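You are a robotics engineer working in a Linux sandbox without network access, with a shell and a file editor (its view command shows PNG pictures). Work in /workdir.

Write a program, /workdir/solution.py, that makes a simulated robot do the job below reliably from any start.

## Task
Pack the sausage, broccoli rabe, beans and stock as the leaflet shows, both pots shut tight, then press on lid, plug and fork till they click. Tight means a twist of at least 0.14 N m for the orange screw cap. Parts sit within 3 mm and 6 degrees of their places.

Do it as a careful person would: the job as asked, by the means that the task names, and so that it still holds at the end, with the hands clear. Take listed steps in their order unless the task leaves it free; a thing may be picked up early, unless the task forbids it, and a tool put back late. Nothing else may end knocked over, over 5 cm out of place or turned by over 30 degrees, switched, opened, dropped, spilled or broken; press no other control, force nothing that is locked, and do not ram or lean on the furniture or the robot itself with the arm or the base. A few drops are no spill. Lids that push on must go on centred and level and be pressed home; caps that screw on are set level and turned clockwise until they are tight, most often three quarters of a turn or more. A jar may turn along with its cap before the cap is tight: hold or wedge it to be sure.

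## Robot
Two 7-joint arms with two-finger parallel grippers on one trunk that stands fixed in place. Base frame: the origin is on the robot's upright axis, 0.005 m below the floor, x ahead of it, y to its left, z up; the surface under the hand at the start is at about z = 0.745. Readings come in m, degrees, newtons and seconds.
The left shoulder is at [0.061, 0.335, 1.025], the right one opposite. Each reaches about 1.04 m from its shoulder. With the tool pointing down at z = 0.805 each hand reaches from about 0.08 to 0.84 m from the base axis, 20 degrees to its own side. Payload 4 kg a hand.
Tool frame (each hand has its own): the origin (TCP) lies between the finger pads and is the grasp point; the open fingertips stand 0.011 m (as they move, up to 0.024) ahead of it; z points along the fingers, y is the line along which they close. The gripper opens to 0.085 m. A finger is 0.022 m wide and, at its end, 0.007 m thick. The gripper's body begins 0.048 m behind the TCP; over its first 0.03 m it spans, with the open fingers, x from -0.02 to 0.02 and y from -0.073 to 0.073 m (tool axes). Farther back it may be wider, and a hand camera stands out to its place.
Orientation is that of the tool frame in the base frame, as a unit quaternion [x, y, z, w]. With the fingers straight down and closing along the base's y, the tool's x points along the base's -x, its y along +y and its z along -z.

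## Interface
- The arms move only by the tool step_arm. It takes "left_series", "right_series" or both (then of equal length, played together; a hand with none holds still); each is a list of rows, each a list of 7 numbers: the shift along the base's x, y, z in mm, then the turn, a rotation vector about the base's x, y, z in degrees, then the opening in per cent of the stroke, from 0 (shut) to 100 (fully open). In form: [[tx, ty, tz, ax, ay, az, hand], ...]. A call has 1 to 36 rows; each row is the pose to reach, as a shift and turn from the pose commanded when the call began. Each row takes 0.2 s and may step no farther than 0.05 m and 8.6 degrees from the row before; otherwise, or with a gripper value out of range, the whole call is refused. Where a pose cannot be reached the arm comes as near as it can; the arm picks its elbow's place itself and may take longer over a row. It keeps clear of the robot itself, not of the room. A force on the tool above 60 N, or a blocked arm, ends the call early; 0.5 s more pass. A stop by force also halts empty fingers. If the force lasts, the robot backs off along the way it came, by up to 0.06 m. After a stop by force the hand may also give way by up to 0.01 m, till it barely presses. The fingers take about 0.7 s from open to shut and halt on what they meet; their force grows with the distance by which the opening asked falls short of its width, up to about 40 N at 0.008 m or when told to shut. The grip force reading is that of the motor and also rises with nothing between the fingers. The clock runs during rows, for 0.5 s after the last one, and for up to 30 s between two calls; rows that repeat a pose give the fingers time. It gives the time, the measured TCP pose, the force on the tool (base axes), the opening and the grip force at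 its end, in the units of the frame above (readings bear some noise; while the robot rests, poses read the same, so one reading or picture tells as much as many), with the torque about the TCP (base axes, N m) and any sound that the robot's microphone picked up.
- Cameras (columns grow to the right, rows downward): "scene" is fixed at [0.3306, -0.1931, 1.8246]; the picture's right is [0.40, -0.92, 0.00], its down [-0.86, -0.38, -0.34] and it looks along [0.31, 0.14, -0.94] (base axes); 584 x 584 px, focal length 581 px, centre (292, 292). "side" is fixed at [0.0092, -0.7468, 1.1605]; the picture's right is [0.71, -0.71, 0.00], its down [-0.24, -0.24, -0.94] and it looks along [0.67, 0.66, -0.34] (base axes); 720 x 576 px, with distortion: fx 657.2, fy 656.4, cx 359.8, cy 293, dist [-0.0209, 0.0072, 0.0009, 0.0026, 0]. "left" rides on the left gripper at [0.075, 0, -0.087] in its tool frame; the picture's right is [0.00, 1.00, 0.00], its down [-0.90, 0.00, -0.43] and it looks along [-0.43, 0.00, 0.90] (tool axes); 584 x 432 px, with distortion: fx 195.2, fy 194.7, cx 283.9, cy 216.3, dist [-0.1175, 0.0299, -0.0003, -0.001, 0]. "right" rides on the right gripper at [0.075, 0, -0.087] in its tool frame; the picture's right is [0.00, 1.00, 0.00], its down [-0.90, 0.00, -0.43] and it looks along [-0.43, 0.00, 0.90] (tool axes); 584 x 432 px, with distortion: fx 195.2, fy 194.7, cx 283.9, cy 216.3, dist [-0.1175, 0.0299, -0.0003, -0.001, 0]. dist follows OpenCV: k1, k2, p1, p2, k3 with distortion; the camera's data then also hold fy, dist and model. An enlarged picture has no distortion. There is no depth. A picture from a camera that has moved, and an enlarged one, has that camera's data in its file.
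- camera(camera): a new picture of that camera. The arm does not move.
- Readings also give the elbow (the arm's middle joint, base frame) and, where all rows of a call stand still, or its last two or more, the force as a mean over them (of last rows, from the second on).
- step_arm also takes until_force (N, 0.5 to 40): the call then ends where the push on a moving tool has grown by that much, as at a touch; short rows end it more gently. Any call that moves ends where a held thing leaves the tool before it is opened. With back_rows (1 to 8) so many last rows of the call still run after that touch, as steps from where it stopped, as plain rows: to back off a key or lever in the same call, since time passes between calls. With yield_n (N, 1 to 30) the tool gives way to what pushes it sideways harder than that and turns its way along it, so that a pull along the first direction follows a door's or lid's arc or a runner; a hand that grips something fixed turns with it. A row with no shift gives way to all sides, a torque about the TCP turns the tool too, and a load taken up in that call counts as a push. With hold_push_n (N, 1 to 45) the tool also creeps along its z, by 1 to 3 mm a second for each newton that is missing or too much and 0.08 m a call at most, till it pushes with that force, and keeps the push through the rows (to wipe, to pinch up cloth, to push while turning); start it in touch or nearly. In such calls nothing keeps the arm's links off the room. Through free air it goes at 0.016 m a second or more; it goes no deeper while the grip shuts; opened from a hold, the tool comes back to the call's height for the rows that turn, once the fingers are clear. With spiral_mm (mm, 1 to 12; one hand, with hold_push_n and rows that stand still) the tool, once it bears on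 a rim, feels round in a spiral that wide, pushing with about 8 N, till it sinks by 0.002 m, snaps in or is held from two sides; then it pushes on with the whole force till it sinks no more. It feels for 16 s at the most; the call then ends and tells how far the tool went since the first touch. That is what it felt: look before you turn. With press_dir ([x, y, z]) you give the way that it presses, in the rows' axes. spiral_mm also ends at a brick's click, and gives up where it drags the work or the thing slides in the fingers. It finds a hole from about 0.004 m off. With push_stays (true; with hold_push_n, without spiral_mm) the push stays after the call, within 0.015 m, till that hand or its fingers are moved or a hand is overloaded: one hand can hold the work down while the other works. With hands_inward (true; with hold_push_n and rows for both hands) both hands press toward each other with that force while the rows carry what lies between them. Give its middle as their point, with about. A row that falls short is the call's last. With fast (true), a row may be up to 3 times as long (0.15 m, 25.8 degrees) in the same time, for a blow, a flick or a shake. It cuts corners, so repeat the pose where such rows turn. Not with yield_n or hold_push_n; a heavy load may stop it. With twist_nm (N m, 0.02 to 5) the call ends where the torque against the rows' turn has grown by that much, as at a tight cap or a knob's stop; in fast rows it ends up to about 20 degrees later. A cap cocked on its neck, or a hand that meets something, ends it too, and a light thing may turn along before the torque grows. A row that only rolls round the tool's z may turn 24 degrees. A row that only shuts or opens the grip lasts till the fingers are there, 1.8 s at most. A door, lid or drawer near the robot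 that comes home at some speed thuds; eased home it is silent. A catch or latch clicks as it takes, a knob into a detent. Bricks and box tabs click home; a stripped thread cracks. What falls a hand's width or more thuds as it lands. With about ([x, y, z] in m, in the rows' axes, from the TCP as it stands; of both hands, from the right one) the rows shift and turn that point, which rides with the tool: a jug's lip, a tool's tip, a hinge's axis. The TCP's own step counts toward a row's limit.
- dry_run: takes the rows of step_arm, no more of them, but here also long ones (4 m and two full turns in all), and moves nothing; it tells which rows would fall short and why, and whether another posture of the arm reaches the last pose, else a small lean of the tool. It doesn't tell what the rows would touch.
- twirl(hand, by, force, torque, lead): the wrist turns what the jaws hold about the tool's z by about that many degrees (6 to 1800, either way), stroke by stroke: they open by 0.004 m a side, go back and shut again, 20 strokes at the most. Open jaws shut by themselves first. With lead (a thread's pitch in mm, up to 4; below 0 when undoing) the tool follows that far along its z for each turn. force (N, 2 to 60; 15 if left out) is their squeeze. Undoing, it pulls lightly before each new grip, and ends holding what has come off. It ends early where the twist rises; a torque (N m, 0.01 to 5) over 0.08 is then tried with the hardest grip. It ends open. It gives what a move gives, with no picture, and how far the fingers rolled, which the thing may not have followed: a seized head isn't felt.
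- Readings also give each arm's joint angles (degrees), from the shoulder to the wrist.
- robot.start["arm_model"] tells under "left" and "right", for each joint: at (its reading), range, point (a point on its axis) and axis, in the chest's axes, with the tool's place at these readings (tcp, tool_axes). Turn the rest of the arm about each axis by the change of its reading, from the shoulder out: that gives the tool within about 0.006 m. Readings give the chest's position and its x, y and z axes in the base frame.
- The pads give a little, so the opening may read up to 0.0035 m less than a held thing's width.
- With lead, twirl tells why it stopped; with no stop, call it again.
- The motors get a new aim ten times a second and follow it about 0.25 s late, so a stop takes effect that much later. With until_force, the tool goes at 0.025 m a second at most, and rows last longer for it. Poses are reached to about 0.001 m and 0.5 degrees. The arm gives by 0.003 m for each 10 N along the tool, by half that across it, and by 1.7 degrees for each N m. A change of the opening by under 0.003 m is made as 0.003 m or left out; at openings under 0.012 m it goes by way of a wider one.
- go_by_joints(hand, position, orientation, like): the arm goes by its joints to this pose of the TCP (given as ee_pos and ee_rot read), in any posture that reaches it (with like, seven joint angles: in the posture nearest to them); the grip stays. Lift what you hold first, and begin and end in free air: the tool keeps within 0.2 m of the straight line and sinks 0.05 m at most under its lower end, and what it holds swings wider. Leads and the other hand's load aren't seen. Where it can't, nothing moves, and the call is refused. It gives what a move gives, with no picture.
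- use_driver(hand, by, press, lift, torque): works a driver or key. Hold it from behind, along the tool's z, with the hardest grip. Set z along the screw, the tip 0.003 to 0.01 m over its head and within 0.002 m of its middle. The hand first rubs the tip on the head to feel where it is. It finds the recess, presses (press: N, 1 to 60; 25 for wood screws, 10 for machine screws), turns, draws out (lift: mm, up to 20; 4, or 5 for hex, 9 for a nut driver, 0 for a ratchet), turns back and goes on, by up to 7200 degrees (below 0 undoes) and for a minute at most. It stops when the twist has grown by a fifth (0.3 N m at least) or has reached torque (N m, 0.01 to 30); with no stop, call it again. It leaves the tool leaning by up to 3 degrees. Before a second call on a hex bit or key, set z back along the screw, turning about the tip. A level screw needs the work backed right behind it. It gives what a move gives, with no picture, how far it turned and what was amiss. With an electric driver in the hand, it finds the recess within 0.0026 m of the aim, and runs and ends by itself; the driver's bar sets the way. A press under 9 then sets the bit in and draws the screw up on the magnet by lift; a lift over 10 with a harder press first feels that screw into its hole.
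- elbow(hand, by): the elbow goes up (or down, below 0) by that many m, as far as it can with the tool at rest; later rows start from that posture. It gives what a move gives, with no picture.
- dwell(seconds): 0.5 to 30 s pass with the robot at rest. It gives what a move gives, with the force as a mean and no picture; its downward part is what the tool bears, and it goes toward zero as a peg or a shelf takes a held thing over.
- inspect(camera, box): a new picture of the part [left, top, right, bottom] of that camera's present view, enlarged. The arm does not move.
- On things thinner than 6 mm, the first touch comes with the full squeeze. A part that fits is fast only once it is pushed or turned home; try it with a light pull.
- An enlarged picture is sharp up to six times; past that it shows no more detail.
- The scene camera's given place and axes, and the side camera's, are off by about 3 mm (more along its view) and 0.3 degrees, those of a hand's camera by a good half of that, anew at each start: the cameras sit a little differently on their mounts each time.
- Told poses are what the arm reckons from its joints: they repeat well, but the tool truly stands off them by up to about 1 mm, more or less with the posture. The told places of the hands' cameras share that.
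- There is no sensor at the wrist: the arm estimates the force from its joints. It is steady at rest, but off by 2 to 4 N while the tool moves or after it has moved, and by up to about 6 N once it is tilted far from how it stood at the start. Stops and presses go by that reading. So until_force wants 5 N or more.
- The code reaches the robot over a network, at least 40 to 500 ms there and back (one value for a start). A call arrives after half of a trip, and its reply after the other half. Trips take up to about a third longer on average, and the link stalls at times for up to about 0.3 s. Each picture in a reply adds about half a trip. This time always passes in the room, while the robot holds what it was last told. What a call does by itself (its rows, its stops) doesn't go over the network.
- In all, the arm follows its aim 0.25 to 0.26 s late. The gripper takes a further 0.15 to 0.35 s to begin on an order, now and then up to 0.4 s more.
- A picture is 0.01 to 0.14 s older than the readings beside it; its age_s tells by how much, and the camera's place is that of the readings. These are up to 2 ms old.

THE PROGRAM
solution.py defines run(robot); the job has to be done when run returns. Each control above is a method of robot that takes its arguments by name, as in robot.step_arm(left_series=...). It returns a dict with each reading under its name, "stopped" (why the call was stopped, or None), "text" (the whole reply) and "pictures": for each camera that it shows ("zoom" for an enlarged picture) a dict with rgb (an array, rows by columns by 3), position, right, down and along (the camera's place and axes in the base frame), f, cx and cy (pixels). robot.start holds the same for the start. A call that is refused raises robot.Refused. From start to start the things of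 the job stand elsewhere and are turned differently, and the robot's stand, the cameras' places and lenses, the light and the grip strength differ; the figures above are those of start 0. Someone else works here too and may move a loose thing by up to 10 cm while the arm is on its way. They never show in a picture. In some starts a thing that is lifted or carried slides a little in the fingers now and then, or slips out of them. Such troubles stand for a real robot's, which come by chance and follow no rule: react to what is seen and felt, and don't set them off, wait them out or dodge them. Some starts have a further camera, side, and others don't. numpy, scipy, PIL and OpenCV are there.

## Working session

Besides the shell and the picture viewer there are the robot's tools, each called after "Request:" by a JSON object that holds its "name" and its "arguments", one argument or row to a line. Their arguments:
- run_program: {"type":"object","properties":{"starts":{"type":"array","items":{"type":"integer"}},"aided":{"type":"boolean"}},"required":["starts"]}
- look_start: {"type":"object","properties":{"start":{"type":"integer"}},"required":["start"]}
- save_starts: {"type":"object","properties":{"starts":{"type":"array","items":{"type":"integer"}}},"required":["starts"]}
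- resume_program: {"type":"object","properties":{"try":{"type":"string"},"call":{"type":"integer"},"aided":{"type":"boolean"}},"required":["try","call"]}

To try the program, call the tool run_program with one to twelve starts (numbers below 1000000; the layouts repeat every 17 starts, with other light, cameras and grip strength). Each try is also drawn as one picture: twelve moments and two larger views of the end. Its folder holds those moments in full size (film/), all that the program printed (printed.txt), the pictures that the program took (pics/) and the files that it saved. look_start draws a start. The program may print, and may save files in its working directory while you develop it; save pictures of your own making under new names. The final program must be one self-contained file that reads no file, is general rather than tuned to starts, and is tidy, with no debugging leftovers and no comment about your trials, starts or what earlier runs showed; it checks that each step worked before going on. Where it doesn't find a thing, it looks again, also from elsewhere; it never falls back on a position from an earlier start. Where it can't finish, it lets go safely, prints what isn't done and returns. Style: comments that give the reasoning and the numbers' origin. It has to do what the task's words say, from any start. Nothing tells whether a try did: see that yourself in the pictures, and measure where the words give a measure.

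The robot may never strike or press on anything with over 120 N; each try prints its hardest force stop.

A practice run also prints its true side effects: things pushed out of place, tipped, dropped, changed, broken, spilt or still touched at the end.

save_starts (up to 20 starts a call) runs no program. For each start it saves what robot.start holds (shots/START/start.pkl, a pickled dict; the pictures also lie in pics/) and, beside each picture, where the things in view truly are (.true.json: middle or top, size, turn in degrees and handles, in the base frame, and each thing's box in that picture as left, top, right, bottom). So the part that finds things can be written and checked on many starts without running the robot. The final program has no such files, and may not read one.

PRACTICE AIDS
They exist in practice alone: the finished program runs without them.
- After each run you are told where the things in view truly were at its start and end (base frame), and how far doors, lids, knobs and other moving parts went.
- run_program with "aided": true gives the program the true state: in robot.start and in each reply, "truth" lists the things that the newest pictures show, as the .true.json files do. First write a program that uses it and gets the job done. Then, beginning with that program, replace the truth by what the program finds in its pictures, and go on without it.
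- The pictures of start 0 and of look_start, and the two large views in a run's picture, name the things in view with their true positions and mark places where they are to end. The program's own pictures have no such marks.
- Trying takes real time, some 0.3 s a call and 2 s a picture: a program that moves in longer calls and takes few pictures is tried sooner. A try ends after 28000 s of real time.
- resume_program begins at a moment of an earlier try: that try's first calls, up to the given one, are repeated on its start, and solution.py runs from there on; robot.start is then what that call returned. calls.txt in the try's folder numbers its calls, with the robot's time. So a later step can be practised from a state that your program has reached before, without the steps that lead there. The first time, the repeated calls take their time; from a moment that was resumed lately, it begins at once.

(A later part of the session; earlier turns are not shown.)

Request:
{"name": "run_program", "arguments": {
  "starts": [0,2,5,7,8,10,12,15],
  "aided": true
}}

```text
start 0: the program ran to its end; ended at 761 s after 430 calls; force stops 0; side effects: none; picture: runs/036_start0/film.png
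truly, at the start (base frame, m): supper box middle [0.692, -0.08, 0.773], turned -100.0 degrees; divider middle [0.549, 0.041, 0.773], turned -12.0 degrees; divider middle [0.588, 0.033, 0.773], turned -12.0 degrees; browned sausage middle [0.505, -0.4, 0.758], turned 122.0 degrees; broccoli rabe bundle middle [0.789, -0.318, 0.763], turned -110.0 degrees; browned sausage middle [0.48, -0.261, 0.758], turned -158.0 degrees; broccoli rabe bundle middle [0.576, -0.307, 0.771], turned -67.0 degrees; browned sausage middle [0.76, -0.256, 0.77], turned 173.0 degrees; broccoli rabe bundle middle [0.764, -0.436, 0.764], turned 152.0 degrees; white bean pot middle [0.534, -0.101, 0.763], turned -109.0 degrees; chicken stock pot middle [0.49, -0.181, 0.767], turned -43.0 degrees; green pot lid middle [0.497, -0.307, 0.753], turned -100.0 degrees; orange screw cap middle [0.45, -0.377, 0.753], turned -98.0 degrees; box lid middle [0.778, 0.177, 0.762], turned -10.0 degrees; vent plug middle [0.489, 0.036, 0.755], turned -122.0 degrees; travel fork middle [0.555, 0.33, 0.752], turned -86.0 degrees
truly, at the end (base frame, m): supper box middle [0.693, -0.081, 0.773], turned -100.0 degrees; divider middle [0.696, -0.066, 0.772], turned -100.0 degrees; divider middle [0.684, -0.133, 0.772], turned -100.0 degrees; browned sausage middle [0.506, -0.4, 0.758], turned 122.0 degrees; broccoli rabe bundle middle [0.689, -0.1, 0.763], turned -61.0 degrees; browned sausage middle [0.48, -0.261, 0.758], turned -158.0 degrees; broccoli rabe bundle middle [0.637, -0.09, 0.763], turned -34.0 degrees; browned sausage middle [0.76, -0.256, 0.77], turned 173.0 degrees; broccoli rabe bundle middle [0.745, -0.108, 0.763], turned -170.0 degrees; white bean pot middle [0.718, -0.176, 0.767],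 turned -84.0 degrees; chicken stock pot middle [0.636, -0.162, 0.771], turned -114.0 degrees; green pot lid middle [0.718, -0.176, 0.783], turned -29.0 degrees; orange screw cap middle [0.636, -0.162, 0.79], turned 85.0 degrees; box lid middle [0.778, 0.177, 0.762], turned -10.0 degrees; vent plug middle [0.489, 0.036, 0.755], turned -122.0 degrees; travel fork middle [0.555, 0.33, 0.752], turned -86.0 degrees
Not done (stop): box lid, plug, fork

start 2: the program ran to its end; ended at 1246 s after 504 calls; force stops 0; side effects: none; picture: runs/036_start2/film.png
truly, at the start (base frame, m): supper box middle [0.558, 0.132, 0.769], turned -83.0 degrees; divider middle [0.369, 0.15, 0.769], turned 17.0 degrees; divider middle [0.407, 0.161, 0.769], turned 17.0 degrees; browned sausage middle [0.57, -0.097, 0.766], turned -71.0 degrees; broccoli rabe bundle middle [0.626, -0.215, 0.767], turned 145.0 degrees; browned sausage middle [0.651, -0.059, 0.766], turned 103.0 degrees; broccoli rabe bundle middle [0.407, -0.286, 0.755], turned 139.0 degrees; browned sausage middle [0.755, -0.106, 0.762], turned 31.0 degrees; broccoli rabe bundle middle [0.471, -0.078, 0.755], turned 6.0 degrees; white bean pot middle [0.343, -0.072, 0.759], turned 155.0 degrees; chicken stock pot middle [0.418, 0.008, 0.763], turned -87.0 degrees; green pot lid middle [0.406, -0.159, 0.749], turned -113.0 degrees; orange screw cap middle [0.433, -0.241, 0.749], turned -65.0 degrees; box lid middle [0.498, 0.385, 0.758], turned 14.0 degrees; vent plug middle [0.321, 0.323, 0.751], turned -130.0 degrees; travel fork middle [0.284, 0.416, 0.748], turned 116.0 degrees
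truly, at the end (base frame, m): supper box middle [0.515, 0.129, 0.769], turned -89.0 degrees; divider middle [0.516, 0.076, 0.768], turned 91.0 degrees; divider middle [0.515, 0.144, 0.768], turned 91.0 degrees; browned sausage middle [0.57, -0.097, 0.766], turned -71.0 degrees; broccoli rabe bundle middle [0.571, 0.11, 0.759], turned -96.0 degrees; browned sausage middle [0.651, -0.059, 0.766], turned 103.0 degrees; broccoli rabe bundle middle [0.515, 0.109, 0.759], turned -84.0 degrees; browned sausage middle [0.755, -0.106, 0.762], turned 31.0 degrees; broccoli rabe bundle middle [0.462, 0.108, 0.759], turned 7.0 degrees; white bean pot middle [0.518, -0.033, 0.759], turned 156.0 degrees; chicken stock pot middle [0.47, 0.039, 0.768], turned -102.0 degrees; green pot lid middle [0.406, -0.159, 0.749], turned -113.0 degrees; orange screw cap middle [0.433, -0.241, 0.749], turned -65.0 degrees; box lid middle [0.498, 0.385, 0.758], turned 14.0 degrees; vent plug middle [0.321, 0.323, 0.751], turned -130.0 degrees; travel fork middle [0.284, 0.416, 0.748], turned 116.0 degrees
Not done (the stock pot is stuck): bean pot, stock pot, green lid, orange cap, box lid, plug, fork

start 5: the program ran to its end; ended at 1733 s after 696 calls; force stops 0; side effects: none; picture: runs/036_start5/film.png
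truly, at the start (base frame, m): supper box middle [0.711, 0.108, 0.759], turned -82.0 degrees; divider middle [0.536, 0.086, 0.759], turned -6.0 degrees; divider middle [0.576, 0.081, 0.759], turned -6.0 degrees; browned sausage middle [0.744, -0.259, 0.756], turned 141.0 degrees; broccoli rabe bundle middle [0.493, -0.12, 0.745], turned 143.0 degrees; browned sausage middle [0.913, -0.228, 0.75], turned 154.0 degrees; broccoli rabe bundle middle [0.566, -0.333, 0.745], turned -104.0 degrees; browned sausage middle [0.759, -0.121, 0.756], turned 111.0 degrees; broccoli rabe bundle middle [0.612, -0.173, 0.745], turned 100.0 degrees; white bean pot middle [0.455, 0.134, 0.749], turned -96.0 degrees; chicken stock pot middle [0.545, -0.256, 0.753], turned -2.0 degrees; green pot lid middle [0.608, -0.102, 0.739], turned -180.0 degrees; orange screw cap middle [0.645, -0.245, 0.739], turned 106.0 degrees; box lid middle [0.639, 0.397, 0.748], turned 180.0 degrees; vent plug middle [0.409, 0.387, 0.741], turned 59.0 degrees; travel fork middle [0.466, 0.352, 0.738], turned -87.0 degrees
truly, at the end (base frame, m): supper box middle [0.71, 0.106, 0.759], turned -82.0 degrees; divider middle [0.717, 0.053, 0.758], turned 98.0 degrees; divider middle [0.707, 0.121, 0.758], turned 98.0 degrees; browned sausage middle [0.744, -0.259, 0.756], turned 141.0 degrees; broccoli rabe bundle middle [0.646, 0.088, 0.749], turned 143.0 degrees; browned sausage middle [0.913, -0.228, 0.75], turned 154.0 degrees; broccoli rabe bundle middle [0.67, 0.065, 0.755], turned 179.0 degrees; browned sausage middle [0.759, -0.121, 0.756], turned 111.0 degrees; broccoli rabe bundle middle [0.717, 0.089, 0.749], turned 49.0 degrees; white bean pot middle [0.762, 0.023, 0.753], turned -139.0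 degrees; chicken stock pot middle [0.68, 0.011, 0.757], turned -56.0 degrees; green pot lid middle [0.762, 0.023, 0.769], turned 168.0 degrees; orange screw cap middle [0.68, 0.011, 0.776], turned -114.0 degrees; box lid middle [0.639, 0.397, 0.748], turned 180.0 degrees; vent plug middle [0.409, 0.387, 0.741], turned 59.0 degrees; travel fork middle [0.466, 0.352, 0.738], turned -87.0 degrees
Not done (stop): box lid, plug, fork

start 7: the program ran to its end; ended at 892 s after 509 calls; force stops 0; side effects: none; picture: runs/036_start7/film.png
truly, at the start (base frame, m): supper box middle [0.664, 0.083, 0.768], turned -96.0 degrees; divider middle [0.471, 0.076, 0.768], turned 9.0 degrees; divider middle [0.511, 0.082, 0.768], turned 9.0 degrees; browned sausage middle [0.552, -0.162, 0.765], turned 79.0 degrees; broccoli rabe bundle middle [0.657, -0.23, 0.766], turned 72.0 degrees; browned sausage middle [0.64, -0.13, 0.765], turned -163.0 degrees; broccoli rabe bundle middle [0.367, -0.281, 0.754], turned 30.0 degrees; browned sausage middle [0.723, -0.223, 0.765], turned 82.0 degrees; broccoli rabe bundle middle [0.789, -0.261, 0.754], turned 177.0 degrees; white bean pot middle [0.472, -0.07, 0.758], turned 2.0 degrees; chicken stock pot middle [0.391, -0.157, 0.762], turned -109.0 degrees; green pot lid middle [0.472, -0.162, 0.748], turned -96.0 degrees; orange screw cap middle [0.393, -0.324, 0.748], turned -138.0 degrees; box lid middle [0.658, 0.323, 0.757], turned -6.0 degrees; vent plug middle [0.404, 0.013, 0.75], turned 159.0 degrees; travel fork middle [0.566, 0.466, 0.747], turned 1.0 degrees
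truly, at the end (base frame, m): supper box middle [0.664, 0.083, 0.768], turned -96.0 degrees; divider middle [0.659, 0.029, 0.767], turned 84.0 degrees; divider middle [0.665, 0.097, 0.767], turned 84.0 degrees; browned sausage middle [0.573, -0.166, 0.765], turned 79.0 degrees; broccoli rabe bundle middle [0.609, 0.07, 0.758], turned 94.0 degrees; browned sausage middle [0.64, -0.13, 0.765], turned -163.0 degrees; broccoli rabe bundle middle [0.662, 0.063, 0.758], turned 39.0 degrees; browned sausage middle [0.723, -0.223, 0.765], turned 82.0 degrees; broccoli rabe bundle middle [0.717, 0.058, 0.758], turned -143.0 degrees; white bean pot middle [0.694, -0.011, 0.762], turned 34.0 degrees; chicken stock pot middle [0.613, -0.002, 0.766], turned 109.0 degrees; green pot lid middle [0.694, -0.011, 0.778], turned -100.0 degrees; orange screw cap middle [0.613, -0.002, 0.785], turned 111.0 degrees; box lid middle [0.658, 0.323, 0.757], turned -6.0 degrees; vent plug middle [0.404, 0.013, 0.75], turned 159.0 degrees; travel fork middle [0.566, 0.466, 0.747], turned 1.0 degrees
Not done (stop): box lid, plug, fork

start 8: the program ran to its end; ended at 1005 s after 617 calls; force stops 0; side effects: none; picture: runs/036_start8/film.png
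truly, at the start (base frame, m): supper box middle [0.6, -0.017, 0.768], turned -94.0 degrees; divider middle [0.416, 0.028, 0.768], turned 3.0 degrees; divider middle [0.456, 0.03, 0.768], turned 3.0 degrees; browned sausage middle [0.672, -0.262, 0.765], turned -96.0 degrees; broccoli rabe bundle middle [0.468, -0.26, 0.754], turned -99.0 degrees; browned sausage middle [0.598, -0.25, 0.765], turned -73.0 degrees; broccoli rabe bundle middle [0.753, -0.361, 0.754], turned -121.0 degrees; browned sausage middle [0.352, -0.261, 0.753], turned 70.0 degrees; broccoli rabe bundle middle [0.652, -0.356, 0.766], turned 22.0 degrees; white bean pot middle [0.434, -0.135, 0.758], turned -34.0 degrees; chicken stock pot middle [0.349, 0.041, 0.762], turned 7.0 degrees; green pot lid middle [0.439, -0.37, 0.748], turned -132.0 degrees; orange screw cap middle [0.349, -0.387, 0.748], turned 47.0 degrees; box lid middle [0.638, 0.294, 0.757], turned 8.0 degrees; vent plug middle [0.492, 0.142, 0.75], turned 5.0 degrees; travel fork middle [0.422, 0.275, 0.747], turned -94.0 degrees
truly, at the end (base frame, m): supper box middle [0.6, -0.017, 0.768], turned -94.0 degrees; divider middle [0.601, -0.002, 0.767], turned 86.0 degrees; divider middle [0.597, -0.07, 0.767], turned -94.0 degrees; browned sausage middle [0.672, -0.262, 0.765], turned -96.0 degrees; broccoli rabe bundle middle [0.599, -0.036, 0.758], turned -71.0 degrees; browned sausage middle [0.598, -0.25, 0.765], turned -73.0 degrees; broccoli rabe bundle middle [0.545, -0.033, 0.758], turned -84.0 degrees; browned sausage middle [0.352, -0.261, 0.753], turned 70.0 degrees; broccoli rabe bundle middle [0.652, -0.041, 0.758], turned 147.0 degrees; white bean pot middle [0.434, -0.135, 0.758], turned -34.0 degrees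; chicken stock pot middle [0.176, -0.018, 0.067], turned 92.0 degrees; green pot lid middle [0.439, -0.37, 0.748], turned -132.0 degrees; orange screw cap middle [0.349, -0.387, 0.748], turned 47.0 degrees; box lid middle [0.638, 0.294, 0.757], turned 8.0 degrees; vent plug middle [0.492, 0.142, 0.75], turned 5.0 degrees; travel fork middle [0.422, 0.275, 0.747], turned -94.0 degrees
Not done (the stock pot is nowhere to be seen): bean pot, stock pot, green lid, orange cap, box lid, plug, fork

start 10: the program ran to its end; ended at 810 s after 435 calls; force stops 0; side effects: none; picture: runs/036_start10/film.png
truly, at the start (base frame, m): supper box middle [0.772, 0.005, 0.77], turned 86.0 degrees; divider middle [0.568, 0.111, 0.77], turned -23.0 degrees; divider middle [0.604, 0.096, 0.77], turned -23.0 degrees; browned sausage middle [0.477, -0.151, 0.755], turned -122.0 degrees; broccoli rabe bundle middle [0.618, -0.28, 0.768], turned 156.0 degrees; browned sausage middle [0.695, -0.229, 0.767], turned -105.0 degrees; broccoli rabe bundle middle [0.727, -0.331, 0.768], turned 43.0 degrees; browned sausage middle [0.788, -0.247, 0.767], turned 71.0 degrees; broccoli rabe bundle middle [0.746, -0.403, 0.761], turned 69.0 degrees; white bean pot middle [0.577, -0.063, 0.76], turned -153.0 degrees; chicken stock pot middle [0.458, -0.258, 0.764], turned 64.0 degrees; green pot lid middle [0.5, -0.018, 0.75], turned 68.0 degrees; orange screw cap middle [0.549, -0.233, 0.75], turned -102.0 degrees; box lid middle [0.87, 0.272, 0.759], turned -14.0 degrees; vent plug middle [0.495, 0.07, 0.752], turned -127.0 degrees; travel fork middle [0.663, 0.333, 0.749], turned 147.0 degrees
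truly, at the end (base frame, m): supper box middle [0.749, 0.005, 0.77], turned 108.0 degrees; divider middle [0.754, -0.01, 0.769], turned -72.0 degrees; divider middle [0.733, 0.055, 0.769], turned 108.0 degrees; browned sausage middle [0.477, -0.151, 0.755], turned -122.0 degrees; broccoli rabe bundle middle [0.794, 0.039, 0.76], turned 158.0 degrees; browned sausage middle [0.695, -0.229, 0.767], turned -105.0 degrees; broccoli rabe bundle middle [0.744, 0.023, 0.76], turned 120.0 degrees; browned sausage middle [0.788, -0.247, 0.767], turned 71.0 degrees; broccoli rabe bundle middle [0.693, 0.006, 0.76], turned 154.0 degrees; white bean pot middle [0.685, 0.076, 0.764], turned -163.0 degrees; chicken stock pot middle [0.761, 0.102, 0.768], turned -27.0 degrees; green pot lid middle [0.685, 0.076, 0.78], turned 112.0 degrees; orange screw cap middle [0.761, 0.102, 0.787], turned 89.0 degrees; box lid middle [0.87, 0.272, 0.759], turned -14.0 degrees; vent plug middle [0.495, 0.07, 0.752], turned -127.0 degrees; travel fork middle [0.663, 0.333, 0.749], turned 147.0 degrees
Not done (stop): box lid, plug, fork

start 12: the program ran to its end; ended at 893 s after 483 calls; force stops 0; side effects: sb rabe2 broken; picture: runs/036_start12/film.png
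truly, at the start (base frame, m): supper box middle [0.614, 0.155, 0.769], turned -79.0 degrees; divider middle [0.419, 0.167, 0.769], turned 1.0 degrees; divider middle [0.459, 0.167, 0.769], turned 1.0 degrees; browned sausage middle [0.406, -0.189, 0.754], turned -85.0 degrees; broccoli rabe bundle middle [0.465, -0.255, 0.755], turned -178.0 degrees; browned sausage middle [0.732, -0.039, 0.754], turned -83.0 degrees; broccoli rabe bundle middle [0.652, -0.223, 0.767], turned 25.0 degrees; browned sausage middle [0.578, -0.016, 0.754], turned -167.0 degrees; broccoli rabe bundle middle [0.797, -0.185, 0.755], turned -125.0 degrees; white bean pot middle [0.465, -0.042, 0.759], turned 155.0 degrees; chicken stock pot middle [0.369, 0.03, 0.763], turned 81.0 degrees; green pot lid middle [0.447, -0.167, 0.749], turned -72.0 degrees; orange screw cap middle [0.385, -0.087, 0.749], turned 21.0 degrees; box lid middle [0.552, 0.442, 0.758], turned -2.0 degrees; vent plug middle [0.347, 0.214, 0.751], turned 151.0 degrees; travel fork middle [0.358, 0.445, 0.748], turned -80.0 degrees
truly, at the end (base frame, m): supper box middle [0.614, 0.155, 0.769], turned -79.0 degrees; divider middle [0.624, 0.103, 0.768], turned 101.0 degrees; divider middle [0.611, 0.169, 0.768], turned 101.0 degrees; browned sausage middle [0.406, -0.19, 0.754], turned -85.0 degrees; broccoli rabe bundle middle [0.617, 0.136, 0.759], turned -164.0 degrees; browned sausage middle [0.732, -0.039, 0.754], turned -83.0 degrees; broccoli rabe bundle middle [0.564, 0.124, 0.759], turned 67.0 degrees; browned sausage middle [0.578, -0.016, 0.754], turned -167.0 degrees; broccoli rabe bundle middle [0.672, 0.145, 0.759], turned -99.0 degrees; white bean pot middle [0.67, 0.075, 0.763], turned 155.0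 degrees; chicken stock pot middle [0.588, 0.059, 0.767], turned -4.0 degrees; green pot lid middle [0.67, 0.075, 0.779], turned -34.0 degrees; orange screw cap middle [0.588, 0.059, 0.786], turned -143.0 degrees; box lid middle [0.552, 0.442, 0.758], turned -2.0 degrees; vent plug middle [0.347, 0.214, 0.751], turned 151.0 degrees; travel fork middle [0.358, 0.445, 0.748], turned -80.0 degrees
Not done (stop): box lid, plug, fork

start 15: the program ran to its end; ended at 1656 s after 720 calls; force stops 0; side effects: none; picture: runs/036_start15/film.png
truly, at the start (base frame, m): supper box middle [0.65, 0.124, 0.765], turned 81.0 degrees; divider middle [0.435, 0.115, 0.765], turned 22.0 degrees; divider middle [0.472, 0.129, 0.765], turned 22.0 degrees; browned sausage middle [0.508, -0.137, 0.749], turned -89.0 degrees; broccoli rabe bundle middle [0.409, -0.225, 0.751], turned 80.0 degrees; browned sausage middle [0.614, -0.141, 0.761], turned 125.0 degrees; broccoli rabe bundle middle [0.772, -0.262, 0.751], turned 98.0 degrees; browned sausage middle [0.717, -0.094, 0.761], turned -175.0 degrees; broccoli rabe bundle middle [0.727, -0.158, 0.763], turned -149.0 degrees; white bean pot middle [0.463, -0.047, 0.755], turned -80.0 degrees; chicken stock pot middle [0.492, -0.265, 0.759], turned 44.0 degrees; green pot lid middle [0.458, -0.152, 0.744], turned -81.0 degrees; orange screw cap middle [0.39, -0.076, 0.744], turned 78.0 degrees; box lid middle [0.63, 0.429, 0.754], turned -176.0 degrees; vent plug middle [0.467, 0.327, 0.747], turned -173.0 degrees; travel fork middle [0.456, 0.463, 0.743], turned -88.0 degrees
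truly, at the end (base frame, m): supper box middle [0.678, 0.121, 0.765], turned 78.0 degrees; divider middle [0.676, 0.106, 0.764], turned 78.0 degrees; divider middle [0.69, 0.173, 0.764], turned 78.0 degrees; browned sausage middle [0.508, -0.137, 0.749], turned -89.0 degrees; broccoli rabe bundle middle [0.631, 0.151, 0.755], turned -35.0 degrees; browned sausage middle [0.614, -0.141, 0.761], turned 125.0 degrees; broccoli rabe bundle middle [0.736, 0.127, 0.755], turned -52.0 degrees; browned sausage middle [0.717, -0.094, 0.761], turned -175.0 degrees; broccoli rabe bundle middle [0.682, 0.14, 0.755], turned -112.0 degrees; white bean pot middle [0.658, 0.216, 0.759], turned 81.0 degrees; chicken stock pot middle [0.737, 0.2, 0.763], turned 46.0 degrees; green pot lid middle [0.658, 0.216, 0.775], turned -5.0 degrees; orange screw cap middle [0.737, 0.2, 0.782], turned -111.0 degrees; box lid middle [0.63, 0.429, 0.754], turned -176.0 degrees; vent plug middle [0.467, 0.327, 0.747], turned -173.0 degrees; travel fork middle [0.456, 0.463, 0.743], turned -88.0 degrees
Not done (stop): box lid, plug, fork
```

```bash
cd /workdir; ls; ls runs 2>/dev/null | tail -12; wc -l src/*
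```

```text
build.sh
dev
pics
runs
shots
solution.py
src
start0
tmp
035_start323
035_start324
035_start325
035_start326
036_start0
036_start10
036_start12
036_start15
036_start2
036_start5
036_start7
036_start8
   133 src/10_geometry.py
   321 src/20_parts.py
   245 src/30_arm.py
   149 src/40_view.py
   315 src/50_fit.py
   516 src/60_bench.py
   730 src/70_job.py
  2409 total
```

```bash
cd /workdir/dev; export OMP_NUM_THREADS=1; python sum.py 036 2>&1 | cut -c1-260 | head -150
```

```text
0 (L0) div/r3=0.1. E:bro(z12 e2 t0/0). bro/r6 ? E:bro(z6 e1 t18/32) bro/r4 ? E:bro(z1 e3 t0/18). bro/r20 > [312 DROP 7] k E:bro(z12 e1 t0/0).. bea/r2 [417 DROP 4] k E:bea(z0 e2 t0/0). ora/r1 [503 DROP 8] k E:ora(z19 e1 t11/10). (642 left the) gre/r3 [674 DROP 
2 (L2) div/l1=0.0.. bro/r1 [231 bro lost] E:bro(z11 e1 t0/0) bro/r2 [285 DROP 15] k E:Bro(z5 e1 t180/171) Bro/l7 ? Bro/r7 HAND=0.5 bro/r3 [491 DROP 13] k E:Bro(z4 e1 t180/180) DRAG E:Bro(z4 e1 t180/180) DRAG E:Bro(z5 e1 t180/180) DRAG E:Bro(z4 e1 t180/180) DRA
5 (L5) div/l3=0.0. E:bro(z-0 e2 t0/0). bro/r7 [326 DROP 12] k E:BRO(z0 e1 t90/84). BRO/r23 > E:Bro(z12 e2 t180/180) Bro/r12 HAND (603 thud) [605 DROP 16] k E:bro(z21 e2 t33/44) DRAG E:bro(z22 e3 t33/45) DRAG E:bro(z20 e3 t31/44) DRAG E:bro(z23 e6 t28/45) DRAG 
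7 (L7) div/l2=0.1.. bro/l3 ? E:bro(z-0 e1 t0/0). bro/r10 (323 left the)=0.1 sto/r1 [348 stock pot lost] E:sto(z-0 e1 t0/0) sto/r1 [391 DROP 8] k E:Sto(z-1 e1 t180/180) Sto/r2 HAND=0.3 bea/r2 [536 DROP 7] k E:bea(z0 e1 t0/0). E:gre(z0 e1 t0/0) ora/r2 [633 DROP 
8 (L8) div/r1=0.1. bro/r1 [194 DROP 11] k E:Bro(z5 e1 t180/166) Bro/r9 HAND=0.8. bro/r2 [364 DROP 4] k E:bro(z0 e2 t0/0). sto/r0 (438 thud) [440 DROP 7] k [470 stock pot lost]+ k SWEEP k [782 stock pot lost] k SWEEP k [998 SKIP] NOTDONE [1004 JUDGE 16 sau sau 
10 (L10) div/l6=0.1. E:bro(z11 e2 t0/0) E:bro(z5 e1 t18/31). bro/l17=0.9 DRAG E:bro(z4 e0 t0/0) SLIDE bro/r11 >... gre/l2 [531 DROP 5] k E:gre(z-0 e1 t0/0). ora/l5 [612 DROP 10] k E:ora(z-0 e2 t0/0). NOTDONE [809 JUDGE 16 sau sau sau box plu for]
12 (L12) div/l2=0.0. bro/r2 ? E:bro(z-0 e1 t0/0) bro/r2 [222 DROP 10] k E:bro(z12 e1 t0/0). bro/r2=0.9 DRAG E:bro(z4 e1 t0/0) bro/r11 (412 left the) (417 left the) >... ora/l0 [567 DROP 6] k E:ora(z-0 e1 t0/0). (736 left the) gre/l3 [763 DROP 7] k E:gre(z15 e0
15 (L15) div/l1=0.0. bro/l2 ? E:bro(z-0 e1 t0/0) bro/l2 [248 DROP 16] k E:Bro(z5 e2 t180/180) DRAG E:Bro(z5 e2 t180/180) DRAG E:Bro(z5 e2 t180/180) DRAG E:Bro(z5 e2 t180/180) DRAG E:Bro(z5 e2 t180/180) Bro/r15 ? DRAG E:Bro(z5 e2 t180/180) Bro/l21 HAND=0.2. bro
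```

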